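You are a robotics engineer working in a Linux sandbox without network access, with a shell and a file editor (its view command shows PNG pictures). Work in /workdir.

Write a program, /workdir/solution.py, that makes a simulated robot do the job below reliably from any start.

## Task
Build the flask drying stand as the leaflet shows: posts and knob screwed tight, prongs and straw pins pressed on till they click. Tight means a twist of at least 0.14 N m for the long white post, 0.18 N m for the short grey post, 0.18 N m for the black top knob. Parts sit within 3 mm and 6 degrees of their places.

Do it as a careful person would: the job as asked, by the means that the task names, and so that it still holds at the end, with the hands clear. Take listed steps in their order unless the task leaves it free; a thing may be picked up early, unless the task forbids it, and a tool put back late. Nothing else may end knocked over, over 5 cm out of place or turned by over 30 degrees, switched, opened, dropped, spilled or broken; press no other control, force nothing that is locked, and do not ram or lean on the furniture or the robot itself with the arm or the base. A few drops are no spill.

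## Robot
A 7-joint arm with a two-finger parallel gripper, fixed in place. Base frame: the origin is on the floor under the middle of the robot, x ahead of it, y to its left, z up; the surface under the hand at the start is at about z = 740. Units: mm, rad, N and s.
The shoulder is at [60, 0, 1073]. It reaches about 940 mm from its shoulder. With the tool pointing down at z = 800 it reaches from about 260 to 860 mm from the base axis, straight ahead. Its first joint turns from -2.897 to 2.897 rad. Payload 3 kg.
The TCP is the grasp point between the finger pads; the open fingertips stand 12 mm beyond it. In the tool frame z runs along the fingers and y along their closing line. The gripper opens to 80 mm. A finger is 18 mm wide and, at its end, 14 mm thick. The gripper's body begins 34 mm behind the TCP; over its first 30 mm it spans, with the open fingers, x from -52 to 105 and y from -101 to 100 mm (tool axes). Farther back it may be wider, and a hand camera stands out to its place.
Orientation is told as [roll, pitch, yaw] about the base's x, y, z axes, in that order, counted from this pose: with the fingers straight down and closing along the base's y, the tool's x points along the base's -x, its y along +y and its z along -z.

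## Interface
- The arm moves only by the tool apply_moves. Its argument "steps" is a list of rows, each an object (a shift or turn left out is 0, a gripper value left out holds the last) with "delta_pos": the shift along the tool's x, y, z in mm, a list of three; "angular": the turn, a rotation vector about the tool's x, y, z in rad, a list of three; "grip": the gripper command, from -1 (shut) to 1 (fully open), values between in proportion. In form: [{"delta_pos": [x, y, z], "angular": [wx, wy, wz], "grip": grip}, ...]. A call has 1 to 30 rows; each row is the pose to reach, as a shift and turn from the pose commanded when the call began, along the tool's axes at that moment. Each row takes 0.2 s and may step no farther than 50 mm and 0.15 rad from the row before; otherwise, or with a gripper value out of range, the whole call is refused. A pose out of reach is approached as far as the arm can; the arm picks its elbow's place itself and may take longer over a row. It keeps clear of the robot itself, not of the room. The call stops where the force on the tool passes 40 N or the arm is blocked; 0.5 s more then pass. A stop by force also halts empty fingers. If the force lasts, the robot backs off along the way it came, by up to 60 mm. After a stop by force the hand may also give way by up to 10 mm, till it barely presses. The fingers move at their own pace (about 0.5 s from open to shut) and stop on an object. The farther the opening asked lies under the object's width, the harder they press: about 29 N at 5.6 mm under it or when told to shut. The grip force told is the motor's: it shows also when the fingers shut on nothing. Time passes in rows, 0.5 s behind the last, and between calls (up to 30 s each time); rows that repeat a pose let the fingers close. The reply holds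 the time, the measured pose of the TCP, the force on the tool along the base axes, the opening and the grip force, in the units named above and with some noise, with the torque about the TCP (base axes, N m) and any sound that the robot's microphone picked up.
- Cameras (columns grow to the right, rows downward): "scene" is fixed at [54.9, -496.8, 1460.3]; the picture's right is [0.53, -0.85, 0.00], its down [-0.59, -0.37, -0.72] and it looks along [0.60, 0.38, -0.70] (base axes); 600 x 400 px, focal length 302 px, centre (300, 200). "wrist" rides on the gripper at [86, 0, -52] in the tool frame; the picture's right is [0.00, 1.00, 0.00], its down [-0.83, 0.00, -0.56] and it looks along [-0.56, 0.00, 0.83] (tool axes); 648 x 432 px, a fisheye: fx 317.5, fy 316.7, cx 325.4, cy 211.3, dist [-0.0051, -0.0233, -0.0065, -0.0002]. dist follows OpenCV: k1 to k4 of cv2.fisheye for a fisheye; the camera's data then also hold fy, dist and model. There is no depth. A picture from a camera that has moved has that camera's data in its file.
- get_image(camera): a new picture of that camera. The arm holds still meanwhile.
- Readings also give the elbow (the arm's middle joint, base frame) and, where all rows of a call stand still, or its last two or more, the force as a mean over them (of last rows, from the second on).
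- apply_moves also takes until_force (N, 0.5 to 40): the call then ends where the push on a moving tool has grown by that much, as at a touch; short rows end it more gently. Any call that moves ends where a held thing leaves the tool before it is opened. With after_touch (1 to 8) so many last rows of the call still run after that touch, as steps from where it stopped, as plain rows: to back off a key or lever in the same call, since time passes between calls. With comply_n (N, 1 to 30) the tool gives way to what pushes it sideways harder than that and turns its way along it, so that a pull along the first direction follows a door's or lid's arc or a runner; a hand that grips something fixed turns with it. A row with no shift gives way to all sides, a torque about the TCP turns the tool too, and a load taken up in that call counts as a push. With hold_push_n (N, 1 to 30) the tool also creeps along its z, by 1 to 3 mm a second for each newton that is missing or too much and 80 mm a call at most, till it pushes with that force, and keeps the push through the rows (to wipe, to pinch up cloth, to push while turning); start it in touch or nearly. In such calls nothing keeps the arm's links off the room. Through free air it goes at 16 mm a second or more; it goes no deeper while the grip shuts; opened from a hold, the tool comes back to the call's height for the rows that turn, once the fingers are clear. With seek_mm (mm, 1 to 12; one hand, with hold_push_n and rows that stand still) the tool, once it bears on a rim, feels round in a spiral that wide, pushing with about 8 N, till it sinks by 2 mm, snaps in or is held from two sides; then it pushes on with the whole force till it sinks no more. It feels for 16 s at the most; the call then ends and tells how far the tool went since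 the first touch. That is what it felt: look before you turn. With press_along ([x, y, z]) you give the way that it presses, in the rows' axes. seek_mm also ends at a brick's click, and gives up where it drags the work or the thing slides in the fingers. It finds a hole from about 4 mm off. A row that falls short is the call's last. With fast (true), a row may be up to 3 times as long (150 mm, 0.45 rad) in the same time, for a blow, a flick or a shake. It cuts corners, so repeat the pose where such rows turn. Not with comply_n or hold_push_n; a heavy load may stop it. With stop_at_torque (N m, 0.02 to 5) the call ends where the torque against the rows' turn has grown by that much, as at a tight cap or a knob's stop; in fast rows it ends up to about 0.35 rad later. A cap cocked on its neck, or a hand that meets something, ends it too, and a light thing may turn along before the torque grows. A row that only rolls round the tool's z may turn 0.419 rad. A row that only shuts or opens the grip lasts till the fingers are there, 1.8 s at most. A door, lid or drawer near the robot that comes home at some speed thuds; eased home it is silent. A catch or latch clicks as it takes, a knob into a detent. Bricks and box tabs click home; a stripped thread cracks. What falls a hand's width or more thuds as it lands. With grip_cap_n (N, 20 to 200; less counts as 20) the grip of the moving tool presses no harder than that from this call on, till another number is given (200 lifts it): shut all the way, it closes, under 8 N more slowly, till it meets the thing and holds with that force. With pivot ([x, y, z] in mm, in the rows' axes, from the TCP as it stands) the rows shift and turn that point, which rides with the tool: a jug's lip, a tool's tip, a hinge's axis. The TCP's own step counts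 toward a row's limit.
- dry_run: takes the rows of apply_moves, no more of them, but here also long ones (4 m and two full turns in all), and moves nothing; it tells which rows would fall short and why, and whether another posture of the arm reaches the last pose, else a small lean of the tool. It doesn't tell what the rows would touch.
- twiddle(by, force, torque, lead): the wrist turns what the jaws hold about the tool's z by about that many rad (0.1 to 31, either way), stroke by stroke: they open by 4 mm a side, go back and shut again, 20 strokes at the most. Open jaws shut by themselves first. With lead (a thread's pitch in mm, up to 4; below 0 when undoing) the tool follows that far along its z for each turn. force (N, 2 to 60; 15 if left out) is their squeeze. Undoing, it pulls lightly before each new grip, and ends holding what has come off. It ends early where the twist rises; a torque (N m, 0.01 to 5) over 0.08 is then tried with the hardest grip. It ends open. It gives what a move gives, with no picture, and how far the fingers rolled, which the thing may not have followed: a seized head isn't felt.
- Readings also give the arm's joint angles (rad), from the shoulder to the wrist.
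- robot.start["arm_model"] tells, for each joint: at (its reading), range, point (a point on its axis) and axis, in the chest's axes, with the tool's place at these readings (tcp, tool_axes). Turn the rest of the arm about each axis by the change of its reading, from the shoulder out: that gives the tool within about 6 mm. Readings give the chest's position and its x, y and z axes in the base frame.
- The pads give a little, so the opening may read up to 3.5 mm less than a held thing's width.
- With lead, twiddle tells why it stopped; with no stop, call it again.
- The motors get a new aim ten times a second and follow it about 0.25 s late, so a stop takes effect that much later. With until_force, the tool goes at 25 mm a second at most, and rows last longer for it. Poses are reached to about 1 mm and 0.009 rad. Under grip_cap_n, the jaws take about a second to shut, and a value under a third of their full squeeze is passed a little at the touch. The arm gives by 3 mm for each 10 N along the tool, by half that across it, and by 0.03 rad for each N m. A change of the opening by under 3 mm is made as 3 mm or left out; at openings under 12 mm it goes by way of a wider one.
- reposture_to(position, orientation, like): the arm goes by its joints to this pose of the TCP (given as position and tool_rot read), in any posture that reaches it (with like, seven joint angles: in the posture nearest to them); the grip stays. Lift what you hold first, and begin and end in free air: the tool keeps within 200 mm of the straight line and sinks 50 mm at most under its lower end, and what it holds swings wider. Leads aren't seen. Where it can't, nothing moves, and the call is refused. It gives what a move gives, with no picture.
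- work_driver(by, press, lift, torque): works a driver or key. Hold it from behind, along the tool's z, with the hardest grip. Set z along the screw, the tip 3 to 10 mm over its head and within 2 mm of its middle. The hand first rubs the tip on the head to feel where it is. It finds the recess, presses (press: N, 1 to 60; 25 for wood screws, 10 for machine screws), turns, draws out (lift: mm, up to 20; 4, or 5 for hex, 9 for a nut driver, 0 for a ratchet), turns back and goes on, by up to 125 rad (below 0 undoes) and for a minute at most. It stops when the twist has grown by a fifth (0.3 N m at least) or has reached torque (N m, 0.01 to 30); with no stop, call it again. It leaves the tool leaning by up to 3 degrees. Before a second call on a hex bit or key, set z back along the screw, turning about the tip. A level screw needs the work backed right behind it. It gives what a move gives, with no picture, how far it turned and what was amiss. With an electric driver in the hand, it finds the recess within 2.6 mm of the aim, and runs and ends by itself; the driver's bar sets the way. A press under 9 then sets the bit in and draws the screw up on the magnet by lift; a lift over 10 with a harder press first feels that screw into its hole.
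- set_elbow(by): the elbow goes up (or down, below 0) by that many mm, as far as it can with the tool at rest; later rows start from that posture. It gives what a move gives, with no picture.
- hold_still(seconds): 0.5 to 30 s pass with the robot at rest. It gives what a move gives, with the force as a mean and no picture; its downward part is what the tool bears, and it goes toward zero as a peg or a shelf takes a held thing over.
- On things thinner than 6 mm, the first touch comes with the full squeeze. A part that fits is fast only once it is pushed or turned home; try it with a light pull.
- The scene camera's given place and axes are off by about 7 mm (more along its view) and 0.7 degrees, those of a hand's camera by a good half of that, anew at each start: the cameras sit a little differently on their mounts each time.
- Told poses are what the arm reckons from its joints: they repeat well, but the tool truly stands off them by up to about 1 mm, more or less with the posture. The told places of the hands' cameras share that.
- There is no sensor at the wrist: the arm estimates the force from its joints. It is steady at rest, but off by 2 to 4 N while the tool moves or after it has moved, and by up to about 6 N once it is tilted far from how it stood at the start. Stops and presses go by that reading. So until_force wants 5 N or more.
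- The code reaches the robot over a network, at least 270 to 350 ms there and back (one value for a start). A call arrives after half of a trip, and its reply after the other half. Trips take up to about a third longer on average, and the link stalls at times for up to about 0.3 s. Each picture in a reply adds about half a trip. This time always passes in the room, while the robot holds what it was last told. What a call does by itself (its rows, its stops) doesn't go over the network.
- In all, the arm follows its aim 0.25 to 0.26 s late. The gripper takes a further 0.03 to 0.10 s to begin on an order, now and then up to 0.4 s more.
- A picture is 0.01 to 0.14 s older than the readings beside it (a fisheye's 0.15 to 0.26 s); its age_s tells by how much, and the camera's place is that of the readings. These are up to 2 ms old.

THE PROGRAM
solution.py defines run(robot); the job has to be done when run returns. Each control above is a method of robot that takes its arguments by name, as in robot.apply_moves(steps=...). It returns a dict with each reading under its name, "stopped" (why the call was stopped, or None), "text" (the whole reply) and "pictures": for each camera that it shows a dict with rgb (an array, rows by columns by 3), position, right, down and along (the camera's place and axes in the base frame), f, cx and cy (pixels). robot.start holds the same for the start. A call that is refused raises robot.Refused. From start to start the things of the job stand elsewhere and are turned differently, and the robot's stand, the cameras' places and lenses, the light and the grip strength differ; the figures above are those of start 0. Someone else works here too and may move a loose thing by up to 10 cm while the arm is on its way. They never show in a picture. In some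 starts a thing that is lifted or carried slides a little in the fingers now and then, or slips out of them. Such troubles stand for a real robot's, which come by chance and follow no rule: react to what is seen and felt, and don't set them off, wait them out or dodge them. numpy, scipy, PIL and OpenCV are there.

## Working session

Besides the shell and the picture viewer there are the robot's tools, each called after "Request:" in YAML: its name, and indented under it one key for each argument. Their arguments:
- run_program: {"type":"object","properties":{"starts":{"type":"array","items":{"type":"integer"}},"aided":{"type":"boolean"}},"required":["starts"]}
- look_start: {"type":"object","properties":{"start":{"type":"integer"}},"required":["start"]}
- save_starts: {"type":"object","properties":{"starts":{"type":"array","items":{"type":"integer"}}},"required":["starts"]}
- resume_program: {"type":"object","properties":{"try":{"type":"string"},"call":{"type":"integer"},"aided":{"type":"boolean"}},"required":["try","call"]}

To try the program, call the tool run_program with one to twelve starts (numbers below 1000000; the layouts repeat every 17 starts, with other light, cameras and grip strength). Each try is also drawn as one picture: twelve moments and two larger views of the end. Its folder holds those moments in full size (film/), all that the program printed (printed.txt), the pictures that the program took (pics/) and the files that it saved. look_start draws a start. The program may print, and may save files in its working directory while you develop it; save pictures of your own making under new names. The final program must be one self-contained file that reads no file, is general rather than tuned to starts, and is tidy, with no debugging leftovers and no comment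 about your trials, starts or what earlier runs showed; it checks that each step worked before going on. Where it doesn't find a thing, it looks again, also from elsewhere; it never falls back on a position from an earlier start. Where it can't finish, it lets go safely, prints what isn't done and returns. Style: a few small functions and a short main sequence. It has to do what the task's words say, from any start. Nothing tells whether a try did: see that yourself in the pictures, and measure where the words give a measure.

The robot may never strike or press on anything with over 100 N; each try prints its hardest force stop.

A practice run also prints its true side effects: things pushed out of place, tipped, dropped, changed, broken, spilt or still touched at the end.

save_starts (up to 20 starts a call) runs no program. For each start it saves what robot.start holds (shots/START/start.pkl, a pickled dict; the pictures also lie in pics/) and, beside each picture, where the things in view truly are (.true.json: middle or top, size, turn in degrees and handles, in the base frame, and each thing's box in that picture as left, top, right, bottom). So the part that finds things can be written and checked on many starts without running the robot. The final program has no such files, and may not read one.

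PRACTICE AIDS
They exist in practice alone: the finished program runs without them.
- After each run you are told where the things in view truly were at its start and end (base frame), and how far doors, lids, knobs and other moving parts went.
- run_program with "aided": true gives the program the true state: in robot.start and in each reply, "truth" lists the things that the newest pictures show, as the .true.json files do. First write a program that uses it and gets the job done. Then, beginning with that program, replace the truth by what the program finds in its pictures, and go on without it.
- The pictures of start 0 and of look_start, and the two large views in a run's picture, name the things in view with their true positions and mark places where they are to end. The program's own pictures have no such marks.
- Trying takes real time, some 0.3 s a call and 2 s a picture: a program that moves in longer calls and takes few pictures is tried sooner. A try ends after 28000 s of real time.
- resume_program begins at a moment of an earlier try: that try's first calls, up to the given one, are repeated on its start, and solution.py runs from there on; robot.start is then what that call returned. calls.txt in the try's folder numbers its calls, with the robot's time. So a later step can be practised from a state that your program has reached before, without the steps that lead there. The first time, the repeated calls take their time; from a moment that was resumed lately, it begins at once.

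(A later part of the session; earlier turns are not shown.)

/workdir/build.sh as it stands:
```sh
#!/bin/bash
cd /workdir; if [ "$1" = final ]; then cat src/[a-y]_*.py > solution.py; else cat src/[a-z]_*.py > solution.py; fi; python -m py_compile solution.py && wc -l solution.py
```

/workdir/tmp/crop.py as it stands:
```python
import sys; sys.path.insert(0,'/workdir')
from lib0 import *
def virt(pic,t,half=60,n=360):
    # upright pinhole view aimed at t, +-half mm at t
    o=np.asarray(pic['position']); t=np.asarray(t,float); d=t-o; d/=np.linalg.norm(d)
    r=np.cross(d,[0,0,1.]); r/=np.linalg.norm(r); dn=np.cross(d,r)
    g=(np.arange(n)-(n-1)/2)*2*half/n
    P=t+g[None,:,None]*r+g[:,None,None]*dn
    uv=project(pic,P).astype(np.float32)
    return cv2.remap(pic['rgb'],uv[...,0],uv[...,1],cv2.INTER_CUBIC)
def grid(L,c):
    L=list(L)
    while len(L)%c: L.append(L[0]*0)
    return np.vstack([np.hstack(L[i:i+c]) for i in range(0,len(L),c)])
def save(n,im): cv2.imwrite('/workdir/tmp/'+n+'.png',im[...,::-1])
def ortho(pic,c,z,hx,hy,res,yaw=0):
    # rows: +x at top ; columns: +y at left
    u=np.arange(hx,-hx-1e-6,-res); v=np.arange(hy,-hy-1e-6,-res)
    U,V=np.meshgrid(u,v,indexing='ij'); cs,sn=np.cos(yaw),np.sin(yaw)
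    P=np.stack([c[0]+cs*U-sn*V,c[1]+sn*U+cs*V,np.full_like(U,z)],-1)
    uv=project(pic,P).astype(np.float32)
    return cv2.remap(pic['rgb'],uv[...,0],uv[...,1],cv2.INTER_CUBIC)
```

```bash
cd /workdir && ./build.sh && ls runs | tail -40 && cat tmp/dv.py && cd tmp && (timeout 500 python t15.py first 022_start9 022_start11 022_start13 022_start15 022_start17 > o1.txt 2>&1 & timeout 500 python t15.py first 022_start10 022_start12 022_start14 022_start16 022_start22 > o2.txt 2>&1; wait; cat o1.txt o2.txt)
```

```text
1294 solution.py
014_start34
015_start1
015_start2
015_start4
015_start5
016_start1
017_start11
018_start1
018_start2
018_start3
018_start4
018_start5
018_start6
018_start7
018_start8
019_start4
020_start1
020_start2
020_start3
020_start4
020_start7
020_start8
021_start1
022_start10
022_start11
022_start12
022_start13
022_start14
022_start15
022_start16
022_start17
022_start22
022_start9
023_start0
023_start14
023_start3
023_start9
024_start0
024_start14
024_start9
import sys,pickle,json,glob,importlib,os
sys.path.insert(0,'/workdir/tmp')
src=''.join(open(f).read() for f in sorted(glob.glob('/workdir/src/[a-y]_*.py')))
exec(compile(src,'all','exec'))
from crop import save, grid as tile
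from st import truth
np.set_printoptions(precision=2,suppress=True,linewidth=200)
def tool_of(p):
    A=np.c_[p['right'],p['down'],p['along']]; C=np.array([[0,1,0],[-0.8290,0,-0.5592],[-0.5592,0,0.8290]]).T
    T=np.eye(4); T[:3,:3]=Rotation.from_matrix(A@C.T).as_matrix(); T[:3,3]=np.array(p['position'])-T[:3,:3]@[86,0,-52]; return T
def mkview(p,mount=np.zeros(6),w=80):
    v=View(p,tool_of(p),w,mount); v.rgb=p['rgb']; return v
def loadpic(f):
    j=json.load(open(f.replace('.png','.json'))); j['rgb']=cv2.imread(f)[...,::-1].copy(); return j
def zoom(v,things,n=420,half=None,edges=False):
    P=np.vstack(things[0].pieces()[:len(things[0].kind.body)]); uv=v.project(P); c=(uv.min(0)+uv.max(0))/2; half=half or (uv.max(0)-uv.min(0)).max()/2*1.25+4
    s=n/2/half; M=np.array([[-s,0,n/2+s*c[0]],[0,-s,n/2+s*c[1]]])
    im=cv2.warpAffine(v.rgb,M,(n,n),flags=cv2.INTER_CUBIC)
    for t in things:
        p,nn,m=v.outline(t,half/25)
        for q in v.project(p): cv2.circle(im,tuple(np.round((M@[*q,1])*16).astype(int)),18,(255,0,0),-1,cv2.LINE_AA,4)
    return im
def overlay(v,things):
    im=v.rgb.copy(); im[v.free==0]//=2
    for t in things:
        for q in v.project(v.outline(t)[0]): 
            x,y=np.round(q).astype(int)
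            if 0<=x<648 and 0<=y<432: im[y,x]=(255,0,0)
    return im[::-1,::-1].copy()
from scipy.spatial import cKDTree
def measure(v,t,reach=2.5):
    p,n,px,w=edges_near(v,t,reach); k=w>0.5; return px[k],n[k]
def icp(v,t,obs):
    px,n0=obs
    if not len(px): return np.zeros(0)
    p,n,m=v.outline(t,1); uv=v.project(p); d,i=cKDTree(np.c_[uv,3*n]).query(np.c_[px,3*n0]); return np.clip(((uv[i]-px)*n[i]).sum(1),-4,4)
def survey_of(s):
    m=np.load(f'/workdir/tmp/m{s}.npy'); P=pickle.load(open(f'/workdir/runs/011_start{s}/P.pkl','rb'))
    return [mkview(p,m[:6]) for p in P],Thing(BASE,frame(m[6],m[7],740,m[8]))

NAMES={'green prong tip':TIP,'brush cup':CUP,'green lid dish':DISH,'flask prong':PRONG,'straw pin':PIN,'long white post':LONG_POST,'short grey post':GREY_POST,'white drip tray':TRAY,'black top knob':KNOB,'seal hanger':HANGER}
DBG=[]
K={k.name:k for k in PARTS+(BASE,LEAFLET)}; K.update({k.name+'_':f for k,f in FALLEN.items()})
def world(s): return [Thing(K[n],f) for n,f in pickle.load(open(f'/workdir/tmp/w{s}.pkl','rb'))]
def topview(W,title='',extra=None,sc=0.55):
    im=np.full((int(760*sc),int(1200*sc),3),255,np.uint8); c=W[0].at
    px=lambda P:np.c_[(c[1]+600-P[:,1])*sc,(c[0]+280-P[:,0])*sc].astype(np.int32)
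    col={'light':(150,150,150),'dark':(0,0,0),'green':(40,130,60),'lime':(100,230,0),'orange':(255,130,0)}
    for t in W:
        for p in t.pieces(): cv2.fillConvexPoly(im,cv2.convexHull(px(p)),(80,80,255) if t.kind is PRONG else (220,220,160) if t.kind is LEAFLET else col[t.kind.colour])
    if extra is not None:
        for q in px(extra): cv2.circle(im,tuple(q),0,(255,0,0))
    cv2.circle(im,tuple(px(SHOULDER[None])[0]),int(795*sc),(255,0,0)); cv2.putText(im,title,(5,20),0,0.6,(0,0,0)); return im
CAL={**pickle.load(open('/workdir/tmp/cal0.pkl','rb')),**pickle.load(open('/workdir/tmp/cal1.pkl','rb'))}
def snaps(run,by=None,pics=None):
    d=f'/workdir/runs/{run}'; F=sorted([f for f in glob.glob(d+'/pics/*.png') if not f.endswith('000_scene.png')],key=lambda f:int(os.path.basename(f).split('_')[0])); mk=lambda L:[Thing(K[n],f.copy()) for n,f in L]
    for s in pickle.load(open(d+'/snaps.pkl','rb')):
        if by and s['by'] not in by: continue
        if pics is not None and s['pic'] not in pics: continue
        if run in CAL:
            off=np.array([0,0,CAL[run][1][2,3]-740]); s=dict(s,mount=CAL[run][0],offset=off,tool=frame(*-off)@s['tool'])
        p=loadpic(F[s['pic']]); p['position']=p['position']-s['offset']; v=View(p,s['tool'],s['w'],s['mount']); v.rgb=p['rgb']
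        s=dict(s,fixed=mk(s['fixed']),loose=mk(s['loose']),held=(mk(s['held']) or [None])[0]); s['view']=v
        yield s
022_start9 1 17 17 61 {} []
022_start11 1 17 17 60 {} []
022_start13 1 17 17 44 {} []
022_start15 1 17 17 36 {} []
022_start17 1 17 17 38 {} []
022_start10 1 17 17 70 {} []
022_start12 1 17 17 59 {} []
022_start14 1 17 17 49 {} []
022_start16 1 17 17 37 {} []
022_start22 1 17 17 38 {} []
```

Request:
run_program:
  starts: [18,19,20,21,23,24,25,26,27,28]

```text
start 18: the program ran to its end; ended at 1151 s after 636 calls; force stops 0; side effects: none; picture: runs/025_start18/film.png
truly, at the start (base frame, mm): white drip tray middle [453.0, 302.0, 750.0], turned 62.0 degrees; green prong tip middle [585.0, 50.0, 752.0], turned -109.0 degrees; green prong tip middle [615.0, 481.0, 752.0], turned -41.0 degrees; green prong tip middle [706.0, -247.0, 752.0], turned -160.0 degrees; green prong tip middle [806.0, -247.0, 752.0], turned -13.0 degrees; brush cup middle [607.0, 541.0, 776.0], turned 95.0 degrees; green lid dish middle [556.0, -157.0, 750.0], turned 163.0 degrees; seal hanger middle [739.0, -352.0, 750.0], turned 68.0 degrees; flask prong middle [894.0, 384.0, 809.0], turned 13.0 degrees; flask prong middle [481.0, 501.0, 809.0], turned -121.0 degrees; flask prong middle [586.0, -286.0, 809.0], turned -57.0 degrees; flask prong middle [710.0, -116.0, 809.0], turned 102.0 degrees; straw pin middle [801.0, 307.0, 790.0], turned -115.0 degrees; straw pin middle [676.0, 319.0, 790.0], turned -78.0 degrees; long white post middle [827.0, -354.0, 795.0], turned 80.0 degrees; short grey post middle [597.0, -15.0, 782.0], turned -132.0 degrees
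truly, at the end (base frame, mm): white drip tray middle [684.0, 79.0, 758.0], turned -90.0 degrees; green prong tip middle [680.0, 192.0, 918.0], turned -97.0 degrees; green prong tip middle [770.0, 192.0, 918.0], turned -26.0 degrees; green prong tip middle [680.0, -32.0, 918.0], turned -132.0 degrees; green prong tip middle [770.0, -32.0, 918.0], turned 42.0 degrees; brush cup middle [675.0, 80.0, 814.0], turned 38.0 degrees; green lid dish middle [765.0, 80.0, 866.0], turned -173.0 degrees; seal hanger middle [771.0, 91.0, 938.0], turned 151.0 degrees; flask prong middle [680.0, 192.0, 848.0], turned -13.0 degrees; flask prong middle [770.0, 192.0, 848.0], turned -115.0 degrees; flask prong middle [680.0, -32.0, 848.0], turned -11.0 degrees; flask prong middle [770.0, -32.0, 848.0], turned -172.0 degrees; straw pin middle [667.0, 136.0, 828.0], turned -180.0 degrees; straw pin middle [667.0, 24.0, 828.0], turned -53.0 degrees; long white post middle [765.0, 80.0, 833.0], turned -55.0 degrees; short grey post middle [765.0, 80.0, 918.0], turned -147.0 degrees
The stand is built.

start 19: the program ran to its end; ended at 1038 s after 560 calls; force stops 0; side effects: none; picture: runs/025_start19/film.png
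truly, at the start (base frame, mm): white drip tray middle [512.0, 319.0, 750.0], turned -81.0 degrees; green prong tip middle [499.0, 217.0, 752.0], turned -31.0 degrees; green prong tip middle [476.0, 514.0, 752.0], turned -85.0 degrees; green prong tip middle [738.0, -110.0, 752.0], turned 140.0 degrees; green prong tip middle [851.0, -205.0, 752.0], turned 14.0 degrees; brush cup middle [686.0, 497.0, 776.0], turned -89.0 degrees; green lid dish middle [510.0, -225.0, 750.0], turned -92.0 degrees; seal hanger middle [634.0, -302.0, 750.0], turned 114.0 degrees; flask prong middle [860.0, -26.0, 809.0], turned -15.0 degrees; flask prong middle [804.0, 308.0, 809.0], turned 61.0 degrees; flask prong middle [528.0, 147.0, 809.0], turned -61.0 degrees; flask prong middle [897.0, -277.0, 809.0], turned 29.0 degrees; straw pin middle [658.0, 273.0, 790.0], turned -103.0 degrees; straw pin middle [713.0, 308.0, 790.0], turned -63.0 degrees; long white post middle [600.0, -150.0, 795.0], turned 146.0 degrees; short grey post middle [829.0, -391.0, 782.0], turned -36.0 degrees
truly, at the end (base frame, mm): white drip tray middle [684.0, 79.0, 758.0], turned -90.0 degrees; green prong tip middle [771.0, 192.0, 918.0], turned -1.0 degrees; green prong tip middle [681.0, 192.0, 918.0], turned -119.0 degrees; green prong tip middle [770.0, -32.0, 918.0], turned -173.0 degrees; green prong tip middle [681.0, -32.0, 918.0], turned -165.0 degrees; brush cup middle [676.0, 80.0, 814.0], turned -129.0 degrees; green lid dish middle [766.0, 80.0, 866.0], turned -59.0 degrees; seal hanger middle [771.0, 90.0, 938.0], turned 152.0 degrees; flask prong middle [770.0, -32.0, 848.0], turned 154.0 degrees; flask prong middle [771.0, 192.0, 848.0], turned -18.0 degrees; flask prong middle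 [681.0, 192.0, 848.0], turned -90.0 degrees; flask prong middle [680.0, -32.0, 848.0], turned 84.0 degrees; straw pin middle [668.0, 24.0, 828.0], turned -79.0 degrees; straw pin middle [668.0, 136.0, 828.0], turned -125.0 degrees; long white post middle [766.0, 80.0, 833.0], turned 168.0 degrees; short grey post middle [766.0, 80.0, 918.0], turned -159.0 degrees
The stand is built.

start 20: the program ran to its end; ended at 1100 s after 501 calls; force stops 0; side effects: ds cup is still touched; picture: runs/025_start20/film.png
truly, at the start (base frame, mm): white drip tray middle [404.0, 295.0, 750.0], turned -160.0 degrees; green prong tip middle [675.0, 394.0, 752.0], turned -154.0 degrees; green prong tip middle [851.0, 114.0, 752.0], turned -88.0 degrees; green prong tip middle [671.0, -416.0, 752.0], turned -147.0 degrees; green prong tip middle [536.0, -224.0, 752.0], turned 89.0 degrees; brush cup middle [823.0, 305.0, 776.0], turned -51.0 degrees; green lid dish middle [499.0, -88.0, 750.0], turned 103.0 degrees; seal hanger middle [754.0, -335.0, 750.0], turned -108.0 degrees; flask prong middle [656.0, 259.0, 809.0], turned 161.0 degrees; flask prong middle [634.0, 469.0, 809.0], turned -152.0 degrees; flask prong middle [732.0, -222.0, 809.0], turned 166.0 degrees; flask prong middle [616.0, -359.0, 809.0], turned 94.0 degrees; straw pin middle [856.0, 60.0, 790.0], turned -88.0 degrees; straw pin middle [761.0, 257.0, 790.0], turned -87.0 degrees; long white post middle [884.0, -311.0, 795.0], turned 157.0 degrees; short grey post middle [591.0, -173.0, 782.0], turned -67.0 degrees
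truly, at the end (base frame, mm): white drip tray middle [681.0, -21.0, 758.0], turned -90.0 degrees; green prong tip middle [671.0, -416.0, 752.0], turned -147.0 degrees; green prong tip middle [536.0, -224.0, 752.0], turned 89.0 degrees; brush cup middle [864.0, 292.0, 807.0], turned -6.0 degrees; green lid dish middle [765.0, -20.0, 866.0], turned 102.0 degrees; seal hanger middle [771.0, -10.0, 938.0], turned 151.0 degrees; flask prong middle [455.0, 148.0, 809.0], turned 158.0 degrees; flask prong middle [732.0, -222.0, 809.0], turned 166.0 degrees; flask prong middle [616.0, -359.0, 809.0], turned 94.0 degrees; straw pin middle [649.0, -282.0, 790.0], turned -69.0 degrees; straw pin middle [528.0, 221.0, 790.0], turned -91.0 degrees; long white post middle [765.0, -20.0, 833.0], turned -153.0 degrees; short grey post middle [765.0, -20.0, 918.0], turned -74.0 degrees; black top knob middle [765.0, -20.0, 959.0], turned -116.0 degrees; drying stand base middle [725.0, -20.0, 766.0], turned -90.0 degrees; drying stand leaflet middle [993.0, -44.0, 873.0], turned -91.0 degrees
Setback: the brush cup slipped out of the fingers.
Setback: the brush cup cannot be reached.
Setback: the arm met something on its way.
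Setback: the arm met something on its way.
Setback: the arm met something on its way.
Setback: the arm met something on its way.
Setback: the arm met something on its way.
Setback: the arm met something on its way.
Not done: brush cup, straw pin, straw pin, flask prong, flask prong, flask prong, flask prong, prong tip, prong tip, prong tip, prong tip.

start 21: the program ran to its end; ended at 990 s after 576 calls; force stops 0; side effects: none; picture: runs/025_start21/film.png
truly, at the start (base frame, mm): white drip tray middle [512.0, 102.0, 750.0], turned 118.0 degrees; green prong tip middle [718.0, 263.0, 752.0], turned -140.0 degrees; green prong tip middle [652.0, 280.0, 752.0], turned -82.0 degrees; green prong tip middle [762.0, -231.0, 752.0], turned -114.0 degrees; green prong tip middle [506.0, -143.0, 752.0], turned 90.0 degrees; brush cup middle [703.0, 373.0, 776.0], turned 17.0 degrees; green lid dish middle [359.0, -363.0, 750.0], turned 134.0 degrees; seal hanger middle [580.0, -377.0, 750.0], turned 30.0 degrees; flask prong middle [564.0, -39.0, 809.0], turned -3.0 degrees; flask prong middle [797.0, 275.0, 809.0], turned -78.0 degrees; flask prong middle [643.0, -233.0, 809.0], turned 159.0 degrees; flask prong middle [599.0, -147.0, 809.0], turned 89.0 degrees; straw pin middle [667.0, 232.0, 790.0], turned -85.0 degrees; straw pin middle [727.0, 208.0, 790.0], turned -101.0 degrees; long white post middle [561.0, -284.0, 795.0], turned -126.0 degrees; short grey post middle [356.0, -164.0, 782.0], turned -34.0 degrees
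truly, at the end (base frame, mm): white drip tray middle [684.0, -19.0, 758.0], turned -90.0 degrees; green prong tip middle [771.0, 91.0, 918.0], turned -105.0 degrees; green prong tip middle [681.0, 92.0, 918.0], turned -98.0 degrees; green prong tip middle [770.0, -132.0, 918.0], turned -86.0 degrees; green prong tip middle [680.0, -132.0, 918.0], turned 95.0 degrees; brush cup middle [675.0, -20.0, 814.0], turned -15.0 degrees; green lid dish middle [765.0, -20.0, 866.0], turned 173.0 degrees; seal hanger middle [771.0, -30.0, 938.0], turned 30.0 degrees; flask prong middle [681.0, 92.0, 848.0], turned -9.0 degrees; flask prong middle [771.0, 92.0, 848.0], turned -43.0 degrees; flask prong middle [770.0, -132.0, 848.0], turned -110.0 degrees; flask prong middle [680.0, -132.0, 848.0], turned 113.0 degrees; straw pin middle [667.0, 36.0, 828.0], turned -151.0 degrees; straw pin middle [667.0, -76.0, 828.0], turned -74.0 degrees; long white post middle [765.0, -20.0, 833.0], turned -138.0 degrees; short grey post middle [765.0, -20.0, 918.0], turned -35.0 degrees
The stand is built.

start 23: the program ran to its end; ended at 1127 s after 627 calls; force stops 0; side effects: none; picture: runs/025_start23/film.png
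truly, at the start (base frame, mm): white drip tray middle [557.0, 87.0, 750.0], turned 35.0 degrees; green prong tip middle [534.0, 332.0, 752.0], turned -91.0 degrees; green prong tip middle [550.0, 271.0, 752.0], turned 81.0 degrees; green prong tip middle [640.0, -69.0, 752.0], turned -140.0 degrees; green prong tip middle [533.0, -37.0, 752.0], turned 135.0 degrees; brush cup middle [654.0, 229.0, 776.0], turned -137.0 degrees; green lid dish middle [619.0, -240.0, 750.0], turned -93.0 degrees; seal hanger middle [468.0, -155.0, 750.0], turned 84.0 degrees; flask prong middle [635.0, 405.0, 809.0], turned 126.0 degrees; flask prong middle [916.0, 269.0, 809.0], turned 95.0 degrees; flask prong middle [608.0, -139.0, 809.0], turned 13.0 degrees; flask prong middle [835.0, -373.0, 809.0], turned -4.0 degrees; straw pin middle [846.0, 150.0, 790.0], turned -72.0 degrees; straw pin middle [851.0, 237.0, 790.0], turned -93.0 degrees; long white post middle [615.0, -420.0, 795.0], turned -40.0 degrees; short grey post middle [510.0, -372.0, 782.0], turned -150.0 degrees
truly, at the end (base frame, mm): white drip tray middle [732.0, -69.0, 758.0], turned -90.0 degrees; green prong tip middle [730.0, 42.0, 918.0], turned -124.0 degrees; green prong tip middle [731.0, -182.0, 918.0], turned 0.0 degrees; green prong tip middle [820.0, 42.0, 918.0], turned 160.0 degrees; green prong tip middle [821.0, -182.0, 918.0], turned 126.0 degrees; brush cup middle [725.0, -69.0, 814.0], turned -164.0 degrees; green lid dish middle [816.0, -70.0, 866.0], turned -105.0 degrees; seal hanger middle [804.0, -71.0, 938.0], turned -88.0 degrees; flask prong middle [821.0, 42.0, 848.0], turned 15.0 degrees; flask prong middle [731.0, 42.0, 848.0], turned 82.0 degrees; flask prong middle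 [731.0, -182.0, 848.0], turned 42.0 degrees; flask prong middle [821.0, -182.0, 848.0], turned 127.0 degrees; straw pin middle [718.0, -126.0, 828.0], turned 75.0 degrees; straw pin middle [718.0, -14.0, 828.0], turned -159.0 degrees; long white post middle [816.0, -70.0, 833.0], turned -58.0 degrees; short grey post middle [816.0, -70.0, 918.0], turned -142.0 degrees
The stand is built.

start 24: the program ran to its end; ended at 1774 s after 939 calls; force stops 0; side effects: none; picture: runs/025_start24/film.png
truly, at the start (base frame, mm): white drip tray middle [409.0, 186.0, 750.0], turned -19.0 degrees; green prong tip middle [626.0, 291.0, 752.0], turned -43.0 degrees; green prong tip middle [799.0, 182.0, 752.0], turned 20.0 degrees; green prong tip middle [480.0, -223.0, 752.0], turned -38.0 degrees; green prong tip middle [538.0, -144.0, 752.0], turned 36.0 degrees; brush cup middle [814.0, 271.0, 776.0], turned 39.0 degrees; green lid dish middle [538.0, -25.0, 750.0], turned -66.0 degrees; seal hanger middle [564.0, -376.0, 750.0], turned 162.0 degrees; flask prong middle [700.0, 241.0, 809.0], turned 111.0 degrees; flask prong middle [941.0, 190.0, 809.0], turned 103.0 degrees; flask prong middle [808.0, -438.0, 809.0], turned 22.0 degrees; flask prong middle [613.0, -511.0, 809.0], turned -173.0 degrees; straw pin middle [666.0, 125.0, 790.0], turned -111.0 degrees; straw pin middle [589.0, 94.0, 790.0], turned -97.0 degrees; long white post middle [413.0, -432.0, 795.0], turned -101.0 degrees; short grey post middle [747.0, -314.0, 782.0], turned 53.0 degrees
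truly, at the end (base frame, mm): white drip tray middle [686.0, -122.0, 758.0], turned -89.0 degrees; green prong tip middle [626.0, 291.0, 752.0], turned -43.0 degrees; green prong tip middle [480.0, -223.0, 752.0], turned -38.0 degrees; green prong tip middle [432.0, -308.0, 752.0], turned -17.0 degrees; brush cup middle [814.0, 271.0, 776.0], turned 39.0 degrees; green lid dish middle [768.0, -120.0, 866.0], turned -90.0 degrees; seal hanger middle [756.0, -121.0, 941.0], turned -89.0 degrees; flask prong middle [700.0, 241.0, 809.0], turned 111.0 degrees; flask prong middle [941.0, 190.0, 809.0], turned 103.0 degrees; flask prong middle [808.0, -438.0, 809.0], turned 22.0 degrees; flask prong middle [613.0, -511.0, 809.0], turned -173.0 degrees; straw pin middle [666.0, 125.0, 790.0], turned -111.0 degrees; straw pin middle [589.0, 94.0, 790.0], turned -97.0 degrees; long white post middle [768.0, -120.0, 833.0], turned -59.0 degrees; short grey post middle [768.0, -120.0, 921.0], turned -7.0 degrees; black top knob middle [672.0, -380.0, 751.0], turned -73.0 degrees
Setback: the lid dish is not where it was.
Setback: the top knob does not go on.
Setback: the top knob does not go on.
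Setback: the top knob does not go on.
Setback: the top knob does not go on.
Setback: the top knob does not go on.
Not done: top knob, brush cup, straw pin, straw pin, flask prong, flask prong, flask prong, flask prong, prong tip, prong tip, prong tip, prong tip.

start 25: the program ran to its end; ended at 1056 s after 581 calls; force stops 0; side effects: none; picture: runs/025_start25/film.png
truly, at the start (base frame, mm): white drip tray middle [432.0, 141.0, 750.0], turned 68.0 degrees; green prong tip middle [693.0, 272.0, 752.0], turned 66.0 degrees; green prong tip middle [593.0, 458.0, 752.0], turned -8.0 degrees; green prong tip middle [554.0, -6.0, 752.0], turned -79.0 degrees; green prong tip middle [442.0, -45.0, 752.0], turned -87.0 degrees; brush cup middle [594.0, 363.0, 776.0], turned -86.0 degrees; green lid dish middle [555.0, -145.0, 750.0], turned -90.0 degrees; seal hanger middle [812.0, -328.0, 750.0], turned 69.0 degrees; flask prong middle [915.0, 308.0, 809.0], turned 107.0 degrees; flask prong middle [843.0, 336.0, 809.0], turned 1.0 degrees; flask prong middle [748.0, -202.0, 809.0], turned -92.0 degrees; flask prong middle [467.0, -183.0, 809.0], turned -64.0 degrees; straw pin middle [591.0, 254.0, 790.0], turned -97.0 degrees; straw pin middle [622.0, 301.0, 790.0], turned -95.0 degrees; long white post middle [524.0, -320.0, 795.0], turned -111.0 degrees; short grey post middle [716.0, -409.0, 782.0], turned -30.0 degrees
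truly, at the end (base frame, mm): white drip tray middle [681.0, 81.0, 758.0], turned -90.0 degrees; green prong tip middle [770.0, 193.0, 918.0], turned -8.0 degrees; green prong tip middle [680.0, 193.0, 918.0], turned -30.0 degrees; green prong tip middle [770.0, -32.0, 918.0], turned -40.0 degrees; green prong tip middle [681.0, -32.0, 918.0], turned -72.0 degrees; brush cup middle [676.0, 81.0, 814.0], turned -62.0 degrees; green lid dish middle [766.0, 81.0, 866.0], turned -106.0 degrees; seal hanger middle [754.0, 80.0, 938.0], turned -88.0 degrees; flask prong middle [680.0, 192.0, 848.0], turned 93.0 degrees; flask prong middle [770.0, 192.0, 848.0], turned -127.0 degrees; flask prong middle [771.0, -32.0, 848.0], turned 3.0 degrees; flask prong middle [681.0, -32.0, 848.0], turned -24.0 degrees; straw pin middle [668.0, 24.0, 828.0], turned -82.0 degrees; straw pin middle [667.0, 136.0, 828.0], turned -172.0 degrees; long white post middle [765.0, 80.0, 833.0], turned -70.0 degrees; short grey post middle [765.0, 80.0, 918.0], turned -58.0 degrees
The stand is built.

start 26: the program ran to its end; ended at 1083 s after 587 calls; force stops 0; side effects: none; picture: runs/025_start26/film.png
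truly, at the start (base frame, mm): white drip tray middle [503.0, -12.0, 750.0], turned -76.0 degrees; green prong tip middle [715.0, 209.0, 752.0], turned -42.0 degrees; green prong tip middle [863.0, 26.0, 752.0], turned 60.0 degrees; green prong tip middle [790.0, -401.0, 752.0], turned 168.0 degrees; green prong tip middle [643.0, -421.0, 752.0], turned 92.0 degrees; brush cup middle [699.0, 312.0, 776.0], turned -162.0 degrees; green lid dish middle [722.0, -563.0, 750.0], turned 37.0 degrees; seal hanger middle [462.0, -549.0, 750.0], turned 10.0 degrees; flask prong middle [431.0, 154.0, 809.0], turned -15.0 degrees; flask prong middle [841.0, 130.0, 809.0], turned -30.0 degrees; flask prong middle [711.0, -430.0, 809.0], turned 17.0 degrees; flask prong middle [475.0, -335.0, 809.0], turned 16.0 degrees; straw pin middle [761.0, 107.0, 790.0], turned -96.0 degrees; straw pin middle [714.0, 149.0, 790.0], turned -121.0 degrees; long white post middle [644.0, -305.0, 795.0], turned 5.0 degrees; short grey post middle [551.0, -240.0, 782.0], turned -133.0 degrees
truly, at the end (base frame, mm): white drip tray middle [684.0, -119.0, 758.0], turned -90.0 degrees; green prong tip middle [680.0, -8.0, 918.0], turned -50.0 degrees; green prong tip middle [770.0, -7.0, 918.0], turned -151.0 degrees; green prong tip middle [770.0, -232.0, 918.0], turned -161.0 degrees; green prong tip middle [681.0, -232.0, 918.0], turned 108.0 degrees; brush cup middle [675.0, -119.0, 814.0], turned 61.0 degrees; green lid dish middle [765.0, -120.0, 866.0], turned 168.0 degrees; seal hanger middle [771.0, -130.0, 938.0], turned 31.0 degrees; flask prong middle [680.0, -8.0, 848.0], turned -61.0 degrees; flask prong middle [770.0, -7.0, 848.0], turned 18.0 degrees; flask prong middle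 [770.0, -231.0, 848.0], turned -9.0 degrees; flask prong middle [680.0, -232.0, 848.0], turned 74.0 degrees; straw pin middle [667.0, -176.0, 828.0], turned -37.0 degrees; straw pin middle [667.0, -64.0, 828.0], turned 179.0 degrees; long white post middle [765.0, -119.0, 833.0], turned 23.0 degrees; short grey post middle [765.0, -119.0, 918.0], turned -165.0 degrees
The stand is built.

start 27: the program ran to its end; ended at 1346 s after 695 calls; force stops 0; side effects: none; picture: runs/025_start27/film.png
truly, at the start (base frame, mm): white drip tray middle [466.0, 69.0, 750.0], turned -171.0 degrees; green prong tip middle [798.0, 91.0, 752.0], turned 66.0 degrees; green prong tip middle [594.0, -208.0, 752.0], turned -169.0 degrees; green prong tip middle [562.0, -288.0, 752.0], turned -11.0 degrees; green prong tip middle [787.0, -504.0, 752.0], turned -13.0 degrees; brush cup middle [856.0, -24.0, 776.0], turned -107.0 degrees; green lid dish middle [486.0, -421.0, 750.0], turned -44.0 degrees; seal hanger middle [656.0, -520.0, 750.0], turned -6.0 degrees; flask prong middle [668.0, 123.0, 809.0], turned -156.0 degrees; flask prong middle [800.0, 217.0, 809.0], turned 147.0 degrees; flask prong middle [906.0, -275.0, 809.0], turned 65.0 degrees; flask prong middle [640.0, -618.0, 809.0], turned 114.0 degrees; straw pin middle [763.0, -1.0, 790.0], turned -73.0 degrees; straw pin middle [803.0, 46.0, 790.0], turned -92.0 degrees; long white post middle [817.0, -427.0, 795.0], turned -83.0 degrees; short grey post middle [609.0, -117.0, 782.0], turned 23.0 degrees
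truly, at the end (base frame, mm): white drip tray middle [731.0, -220.0, 758.0], turned -90.0 degrees; green prong tip middle [820.0, -108.0, 918.0], turned 21.0 degrees; green prong tip middle [730.0, -332.0, 918.0], turned 127.0 degrees; green prong tip middle [821.0, -332.0, 918.0], turned 72.0 degrees; green prong tip middle [730.0, -108.0, 918.0], turned -4.0 degrees; brush cup middle [725.0, -220.0, 814.0], turned -84.0 degrees; green lid dish middle [816.0, -220.0, 866.0], turned -16.0 degrees; seal hanger middle [822.0, -230.0, 938.0], turned 30.0 degrees; flask prong middle [730.0, -332.0, 848.0], turned -151.0 degrees; flask prong middle [730.0, -108.0, 848.0], turned 113.0 degrees; flask prong middle [820.0, -108.0, 848.0], turned 146.0 degrees; flask prong middle [820.0, -332.0, 848.0], turned -162.0 degrees; straw pin middle [717.0, -276.0, 828.0], turned 163.0 degrees; straw pin middle [717.0, -164.0, 828.0], turned -143.0 degrees; long white post middle [815.0, -220.0, 833.0], turned 126.0 degrees; short grey post middle [815.0, -220.0, 918.0], turned -3.0 degrees
Setback: the flask prong slipped out of the fingers.
Setback: the flask prong slid in the fingers.
The stand is built.

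start 28: the program ran to its end; ended at 1320 s after 713 calls; force stops 0; side effects: none; picture: runs/025_start28/film.png
truly, at the start (base frame, mm): white drip tray middle [479.0, 337.0, 750.0], turned 104.0 degrees; green prong tip middle [586.0, 186.0, 752.0], turned -24.0 degrees; green prong tip middle [781.0, 303.0, 752.0], turned 133.0 degrees; green prong tip middle [730.0, -415.0, 752.0], turned -158.0 degrees; green prong tip middle [845.0, -252.0, 752.0], turned -123.0 degrees; brush cup middle [526.0, 74.0, 776.0], turned -170.0 degrees; green lid dish middle [545.0, -156.0, 750.0], turned 106.0 degrees; seal hanger middle [573.0, -530.0, 750.0], turned -105.0 degrees; flask prong middle [588.0, -50.0, 809.0], turned -99.0 degrees; flask prong middle [851.0, 361.0, 809.0], turned -23.0 degrees; flask prong middle [841.0, -354.0, 809.0], turned 119.0 degrees; flask prong middle [487.0, -305.0, 809.0], turned 1.0 degrees; straw pin middle [853.0, 81.0, 790.0], turned -57.0 degrees; straw pin middle [635.0, 286.0, 790.0], turned -121.0 degrees; long white post middle [651.0, -340.0, 795.0], turned -72.0 degrees; short grey post middle [859.0, -31.0, 782.0], turned -152.0 degrees
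truly, at the end (base frame, mm): white drip tray middle [684.0, -20.0, 758.0], turned -90.0 degrees; green prong tip middle [770.0, 93.0, 918.0], turned 52.0 degrees; green prong tip middle [680.0, 92.0, 918.0], turned 117.0 degrees; green prong tip middle [681.0, -132.0, 918.0], turned -141.0 degrees; green prong tip middle [771.0, -131.0, 918.0], turned -136.0 degrees; brush cup middle [675.0, -20.0, 814.0], turned 169.0 degrees; green lid dish middle [766.0, -19.0, 866.0], turned 113.0 degrees; seal hanger middle [754.0, -19.0, 938.0], turned -89.0 degrees; flask prong middle [680.0, 92.0, 848.0], turned -106.0 degrees; flask prong middle [770.0, 93.0, 848.0], turned -150.0 degrees; flask prong middle [771.0, -131.0, 848.0], turned 111.0 degrees; flask prong middle [681.0, -132.0, 848.0], turned 56.0 degrees; straw pin middle [668.0, -76.0, 828.0], turned 109.0 degrees; straw pin middle [667.0, 36.0, 828.0], turned 167.0 degrees; long white post middle [766.0, -19.0, 833.0], turned -44.0 degrees; short grey post middle [766.0, -19.0, 918.0], turned 158.0 degrees
Setback: the flask prong does not go on.
The stand is built.
```

```bash
cd /workdir && tmp/lg 025_start24 "carry_out (3" 110 | grep -v "pic$" | cut -c1-200
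```

```text
[ 169 p 42 t 373.3] > carry_out (3, 'short grey post')
[ 169 p 42 t 373.3] > fetch 
[ 169 p 42 t 373.3] > pick_up ('short grey post', ([ 747.21, -315.04, 740. ]), (0, 0), ([ 747.21, -315.04, 793. , -1.3 , 0. ]), ([ 765.39, -120.53, 929. , -0.17, 0. ]), 25)
[ 170 p 42 t 375.6] apply 1 [ 764.6 -118.9 928.5] [ 0. -0. -0.17] F [-0. 0. 1.] Tz 0.17 w 39.8 j [ 0.16 -0.12 1. 0.07] 
[ 171 p 42 t 379.3] apply 14 [ 746.6 -314.5 915.1] [ 0. 0. -1.3] F [ 0. -1. -0.] Tz 0.09 w 39.8 j [-0.08 0.07 1.09 0.84] 
[ 172 p 43 t 379.3] < target [ 747.36 -314.34 740. ] 0.0
[ 173 p 43 t 382.0] apply 5 [ 746.7 -313.9 839.1] [ 0. 0. -1.3] F [ 1. 1. -1.] Tz 0.08 w 39.8 j [-0.08 0.08 0.98 0.84] 
[ 174 p 44 t 382.0] < target [ 747.48 -314.2 740. ] 0.0
[ 175 p 44 t 384.4] apply 4 [ 746.5 -313.5 806.9] [ 0. 0. -1.3] F [ 2. -0. -2.] Tz -0.1 w 39.8 j [-0.08 0.08 0.93 0.84] 
[ 176 p 44 t 385.9] apply 3 [ 748.1 -314.4 794.3] [ 0. 0. -1.3] F [ 2. 1. -2.] Tz -0.05 w 39.8 j [-0.08 0.09 0.93 0.84] 
[ 177 p 44 t 387.2] apply 1 [ 748.1 -314.4 794.3] [ 0. 0. -1.3] F [ 2. 1. -2.] Tz -0.05 w 20.5 j [-0.08 0.09 0.93 0.84] 
[ 178 p 44 t 388.7] apply 3 [ 747.9 -314.3 809.1] [-0. 0. -1.3] F [ 1. 0. -2.] Tz -0.26 w 20.5 j [-0.08 0.09 0.94 0.84] 
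[ 178 p 44 t 388.7] < fetch -0.16922946456944996 [ 0.35 0. 52.63]
[ 178 p 44 t 388.7] > line_up 
[ 179 p 44 t 393.1] apply 17 [ 766.4 -120.1 971.5] [ 0. -0.01 -0.17] F [ 0. -1. -1.] Tz -0.01 w 20.5 j [ 0.15 -0.1 1.09 0.06] 
[ 180 p 45 t 393.1] > see_held 
[ 180 p 45 t 393.1] < see_held True [ 0.29 -0.5 52.57]
[ 181 p 45 t 395.3] apply 3 [ 766.7 -119.8 946.1] [ 0. -0.01 -0.17] F [1. 0. 1.] Tz 0.07 w 20.5 j [ 0.15 -0.1 1.03 0.06] 
[ 182 p 46 t 395.3] > see_held 
[ 182 p 46 t 395.3] < see_held True [ 0.26 -0.6 52.55]
[ 183 p 46 t 397.4] apply 2 [ 765.8 -119.7 945.9] [ 0. -0.01 -0.17] F [1. 0. 1.] Tz 0.02 w 20.5 j [ 0.15 -0.1 1.03 0.06] 
[ 183 p 46 t 397.4] < line_up [ 765.86 -119.72 928.55 -0.17 -0. ] [ 0.26 -0.6 52.55]
[ 183 p 46 t 397.4] < base [ 725.49 -120.14 740. ] -0.0031
[ 183 p 46 t 397.4] > engage 
[ 184 p 46 t 401.0] apply 11 {'until_force': 10} [ 765.8 -119.9 934. ] [ 0. -0.01 -0.17] F [ 1. -0. 2.] Tz -0.03 w 20.5 j [ 0.15 -0.1 1.01 0.06] TOUCH11 
[ 185 p 46 t 402.7] apply 4 {'until_force': 10} [ 765.9 -120. 934. ] [ 0. -0.01 -0.17] F [-2. 0. 10.] Tz -0.05 w 20.5 j [ 0.15 -0.1 1.01 0.06] 
[ 186 p 46 t 404.3] apply 4 {'hold_push_n': 6} [ 765.9 -120. 934. ] [ 0. -0.01 -0.17] F [-0. 0. 5.] Tz -0.04 w 20.5 j [ 0.15 -0.1 1.01 0.06] 
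[ 187 p 46 t 405.5] apply 1 [ 765.8 -120. 934. ] [ 0. -0.01 -0.17] F [ 1. -0. 1.] Tz -0.04 w 20.5 j [ 0.15 -0.1 1.01 0.06] 
[ 188 p 46 t 406.8] apply 1 [ 765.8 -119.9 934. ] [ 0. -0.01 -0.17] F [ 1. -0. 1.] Tz -0.03 w 40.4 j [ 0.15 -0.1 1.01 0.06] 
[ 189 p 46 t 408.2] apply 2 [ 765.8 -120. 934. ] [ 0. -0.01 -0.17] F [ 1. -0. 1.] Tz -0.02 w 40.4 j [ 0.15 -0.1 1.01 0.06] 
[ 190 p 46 t 410.9] apply 9 [ 765.6 -120.5 934.1] [0.01 0. 3.09] F [-2. -2. -2.] Tz -0.13 w 40.4 j [ 0.69 -0.54 1.1 -2.98] 
[ 191 p 46 t 412.2] apply 2 [ 765.6 -120.3 934.3] [0. 0. 3.08] F [-2. -2. -1.] Tz -0.07 w 40.4 j [ 0.69 -0.54 1.1 -2.97] 
[ 192 p 46 t 413.4] apply 1 [ 765.7 -120.1 934.3] [0. 0. 3.09] F [-1. -1. -1.] Tz -0.1 w 20.6 j [ 0.69 -0.54 1.1 -2.98] 
[ 193 p 46 t 415.1] apply 12 {'stop_at_torque': 0.25} [ 765.5 -120.4 934.2] [0. 0. 2.3] F [ 1. -2. -1.] Tz -0.12 w 20.6 j [ 0.56 -0.42 1.07 -2.24] TORQUE3 
[ 194 p 46 t 416.4] apply 1 [ 765.5 -120.4 934.2] [0. 0. 2.3] F [ 1. -2. -1.] Tz -0.14 w 39.7 j [ 0.56 -0.42 1.07 -2.24] 
[ 195 p 46 t 417.9] apply 3 [ 765.3 -120.1 934.3] [ 0. -0. -3.02] F [ 1. -1. 0.] Tz -0.13 w 39.7 j [ 0.7 -0.54 1.11 -3.14] 
[ 196 p 46 t 419.3] apply 2 [ 765.3 -120.5 933. ] [-0. 0. -3.02] F [2. 1. 0.] Tz -0.11 w 39.7 j [ 0.7 -0.54 1.1 -3.15] 
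[ 197 p 46 t 420.6] apply 1 [ 765.2 -120.1 933.1] [-0. 0. -3.02] F [2. 2. 1.] Tz -0.13 w 20.5 j [ 0.7 -0.54 1.1 -3.15] 
[ 198 p 46 t 422.2] apply 5 {'stop_at_torque': 0.25} [ 765.3 -119.5 932.8] [0. 0. 2.58] F [-1. -2. 1.] Tz -0.23 w 20.5 j [ 0.58 -0.44 1.07 -2.52] TORQUE4 
[ 199 p 46 t 423.6] apply 2 [ 765.2 -119.9 932.7] [-0. 0. 1.88] F [-1. 0. 0.] Tz -0.09 w 20.5 j [ 0.46 -0.34 1.04 -1.87] 
[ 200 p 46 t 424.7] apply 1 [ 765.2 -119.9 932.7] [-0. 0. 1.88] F [-1. 0. -0.] Tz -0.11 w 40.6 j [ 0.46 -0.34 1.04 -1.87] 
[ 201 p 46 t 426.4] apply 4 [ 764.7 -120.3 988.3] [-0. 0. 1.88] F [-0. -2. -2.] Tz -0.12 w 40.6 j [ 0.47 -0.31 1.15 -1.89] 
[ 202 p 47 t 426.4] > carry_out (4, 'seal hanger')
[ 202 p 47 t 426.4] > fetch 
[ 202 p 47 t 426.4] > pick_up ('seal hanger', ([ 560.37, -388.16, 740. ]), (0, 0), ([ 560.37, -388.16, 760.5 , -1.71, 0. ]), ([ 765.49, -120.26, 948.5 , 0.21, 0. ]), 17)
[ 203 p 47 t 429.0] apply 1 [ 764.7 -120.3 988.1] [-0. 0. 1.88] F [-0. -2. -2.] Tz -0.11 w 44.5 j [ 0.47 -0.31 1.15 -1.89] 
[ 204 p 47 t 434.4] apply 22 [ 617.6 -311.8 987.7] [ 0. 0.01 -0.69] F [-0. 1. -2.] Tz -0.25 w 44.5 j [0.01 0. 0.99 0.17] 
[ 205 p 47 t 437.9] apply 13 [ 559.6 -387.5 881.3] [ 0. 0. -1.71] F [-0. -0. -2.] Tz -0.09 w 44.5 j [-0.13 0.1 0.75 0.99] 
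[ 206 p 48 t 437.9] < target [ 560.82 -387.87 740. ] 0.202
[ 207 p 48 t 440.8] apply 5 [ 560. -387.3 806.3] [ 0. 0. -1.72] F [-1. 2. -2.] Tz -0.06 w 44.5 j [-0.12 0.13 0.63 0.97] 
[ 208 p 49 t 440.8] < target [ 560.87 -387.55 740. ] 0.205
[ 209 p 49 t 443.2] apply 4 [ 560.5 -387. 773.4] [ 0. 0. -1.72] F [-1. 0. -2.] Tz 0.06 w 44.5 j [-0.09 0.12 0.58 0.98] 
[ 210 p 49 t 444.6] apply 2 [ 560.7 -386.8 761.8] [ 0. 0. -1.72] F [-2. 2. -1.] Tz 0.07 w 44.5 j [-0.09 0.12 0.56 0.98] 
[ 211 p 49 t 445.9] apply 1 [ 560.7 -386.8 761.7] [ 0. 0. -1.72] F [-2. 2. -1.] Tz 0.05 w 24.6 j [-0.09 0.12 0.56 0.98] 
[ 212 p 49 t 447.4] apply 3 [ 560.6 -386.5 776.4] [ 0. 0. -1.72] F [-1. 2. -1.] Tz -0.02 w 24.6 j [-0.09 0.12 0.58 0.98] 
[ 212 p 49 t 447.4] < fetch 0.20525333822311853 [-0.79 0. 20.03]
[ 212 p 49 t 447.4] > line_up 
[ 213 p 49 t 452.7] apply 22 [ 765.2 -122.5 1011. ] [0. 0. 0.19] F [-0. -1. 0.] Tz -0.04 w 24.6 j [ 0.25 -0.15 1.18 -0.28] 
[ 214 p 49 t 454.1] apply 3 [ 765.5 -119.9 1010.6] [0.01 0. 0.2 ] F [-2. -0. 0.] Tz -0.2 w 24.6 j [ 0.25 -0.15 1.18 -0.29] 
[ 215 p 50 t 454.1] > see_held 
[ 215 p 50 t 454.1] < see_held True [ 0.15 -0.51 20.02]
[ 216 p 50 t 456.5] apply 3 [ 766.7 -119.8 985.8] [0.01 0. 0.19] F [0. 1. 2.] Tz -0.13 w 24.6 j [ 0.24 -0.15 1.13 -0.28] 
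[ 217 p 51 t 456.5] > see_held 
[ 217 p 51 t 456.5] < see_held True [ 0.01 -0.25 20.03]
[ 218 p 51 t 458.6] apply 2 [ 765. -119.2 985.9] [0.01 0. 0.21] F [-0. -0. 1.] Tz -0.15 w 24.6 j [ 0.25 -0.15 1.13 -0.3 ] 
[ 218 p 51 t 458.6] < line_up [ 765.48 -119.88 948.03 0.22 0. ] [ 0.01 -0.25 20.03]
[ 218 p 51 t 458.6] < base [ 725.44 -120.12 740. ] -0.0005
[ 218 p 51 t 458.6] > engage 
[ 219 p 51 t 463.9] apply 22 {'until_force': 10} [ 765. -119.8 952.9] [0.01 0. 0.21] F [-1. -0. 2.] Tz 0.1 w 24.7 j [ 0.24 -0.16 1.06 -0.29] 
[ 220 p 51 t 465.2] apply 2 {'until_force': 10} [ 765.2 -119.8 952.9] [0. 0. 0.21] F [-3. 0. 10.] Tz 0.09 w 24.7 j [ 0.24 -0.16 1.06 -0.29] 
[ 221 p 51 t 467.0] apply 4 {'hold_push_n': 10} [ 765.3 -119.8 952.9] [0. 0. 0.21] F [-3. 0. 10.] Tz 0.08 w 24.7 j [ 0.24 -0.16 1.06 -0.29] 
[ 222 p 51 t 468.1] apply 1 [ 765.2 -119.8 952.9] [0.01 0. 0.21] F [-1. -0. 2.] Tz 0.1 w 24.7 j [ 0.24 -0.16 1.06 -0.29] 
[ 223 p 51 t 469.3] apply 1 [ 765.1 -119.9 951.7] [0.01 0. 0.21] F [-0. 0. 0.] Tz 0.1 w 43.7 j [ 0.24 -0.16 1.06 -0.29] 
[ 224 p 51 t 471.0] apply 4 [ 764.5 -119.4 1007.2] [0.01 0. 0.21] F [-1. -1. -1.] Tz -0.24 w 43.7 j [ 0.24 -0.14 1.17 -0.3 ] 
[ 225 p 52 t 471.0] > carry_out (5, 'top knob')
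[ 225 p 52 t 471.0] > fetch 
[ 225 p 52 t 471.0] > pick_up ('top knob', ([ 522.32, -533.56, 740. ]), (0, 0), ([ 522.32, -533.56, 755. , 0.19, 0. ]), ([ 765.44, -120.14, 963. , 0.01, 0. ]), 13)
[ 226 p 52 t 473.1] apply 1 [ 764.6 -119.5 1007.1] [0.01 0. 0.21] F [-1. -1. -1.] Tz -0.23 w 49.7 j [ 0.24 -0.14 1.17 -0.3 ] 
[ 227 p 52 t 478.1] apply 20 [ 519.8 -531.8 875.2] [0.01 0. 0.19] F [ 1. 0. -3.] Tz -0.13 w 49.7 j [ 0.06 -0.05 0.9 -1.02] 
[ 228 p 53 t 478.1] < target [ 522.71 -533.61 740. ] 0.0
[ 229 p 53 t 480.6] apply 5 [ 523.5 -533.5 802.2] [0.01 0. 0.19] F [ 1. -1. 0.] Tz -0.09 w 49.7 j [ 0.05 -0.05 0.79 -1.02] 
[ 230 p 54 t 480.6] < target [ 522.09 -533.4 740. ] 0.0
[ 231 p 54 t 483.0] apply 4 [ 522.4 -533. 769. ] [0.01 0. 0.19] F [-1. -0. -2.] Tz 0.05 w 49.7 j [ 0.05 -0.05 0.75 -1.02] 
[ 232 p 54 t 484.5] apply 3 [ 522.6 -533.3 757.3] [0.01 0. 0.19] F [ 1. 0. -2.] Tz 0.04 w 49.7 j [ 0.05 -0.05 0.73 -1.02] 
[ 233 p 54 t 486.3] apply 1 [ 522.6 -533.2 757.3] [0.01 0. 0.19] F [ 1. 0. -2.] Tz 0.05 w 31.0 j [ 0.05 -0.05 0.73 -1.02] 
[ 234 p 54 t 487.9] apply 3 [ 522.4 -533.2 771.7] [0.01 0. 0.19] F [ 1. -1. -3.] Tz -0.07 w 31.0 j [ 0.05 -0.05 0.75 -1.02] 
[ 234 p 54 t 487.9] < fetch 0.005841096553459019 [ 0.54 -0.13 15.63]
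[ 234 p 54 t 487.9] > line_up 
[ 235 p 54 t 493.2] apply 22 [ 767.9 -121.4 1007.7] [ 0.01 -0. 0. ] F [-0. -1. -1.] Tz 0.05 w 31.0 j [ 0.21 -0.12 1.17 -0.11] 
[ 236 p 55 t 493.2] > see_held 
[ 236 p 55 t 493.2] < see_held True [ 0.52 -0.33 15.59]
[ 237 p 55 t 495.4] apply 3 [ 766. -119.7 981.1] [ 0.01 -0. 0. ] F [ 0. -1. -0.] Tz 0.22 w 31.0 j [ 0.2 -0.12 1.11 -0.1 ] 
[ 238 p 56 t 495.4] > see_held 
[ 238 p 56 t 495.4] < see_held True [ 0.46 -0.71 15.51]
[ 239 p 56 t 497.4] apply 2 [ 766.1 -119.7 981.2] [ 0.01 -0. 0. ] F [ 0. -1. -0.] Tz 0.21 w 31.0 j [ 0.2 -0.12 1.11 -0.1 ] 
[ 239 p 56 t 497.4] < line_up [ 765.91 -119.83 963.51 0.01 -0. ] [ 0.46 -0.71 15.51]
[ 239 p 56 t 497.4] < base [ 725.45 -120.48 740. ] -0.0018
```

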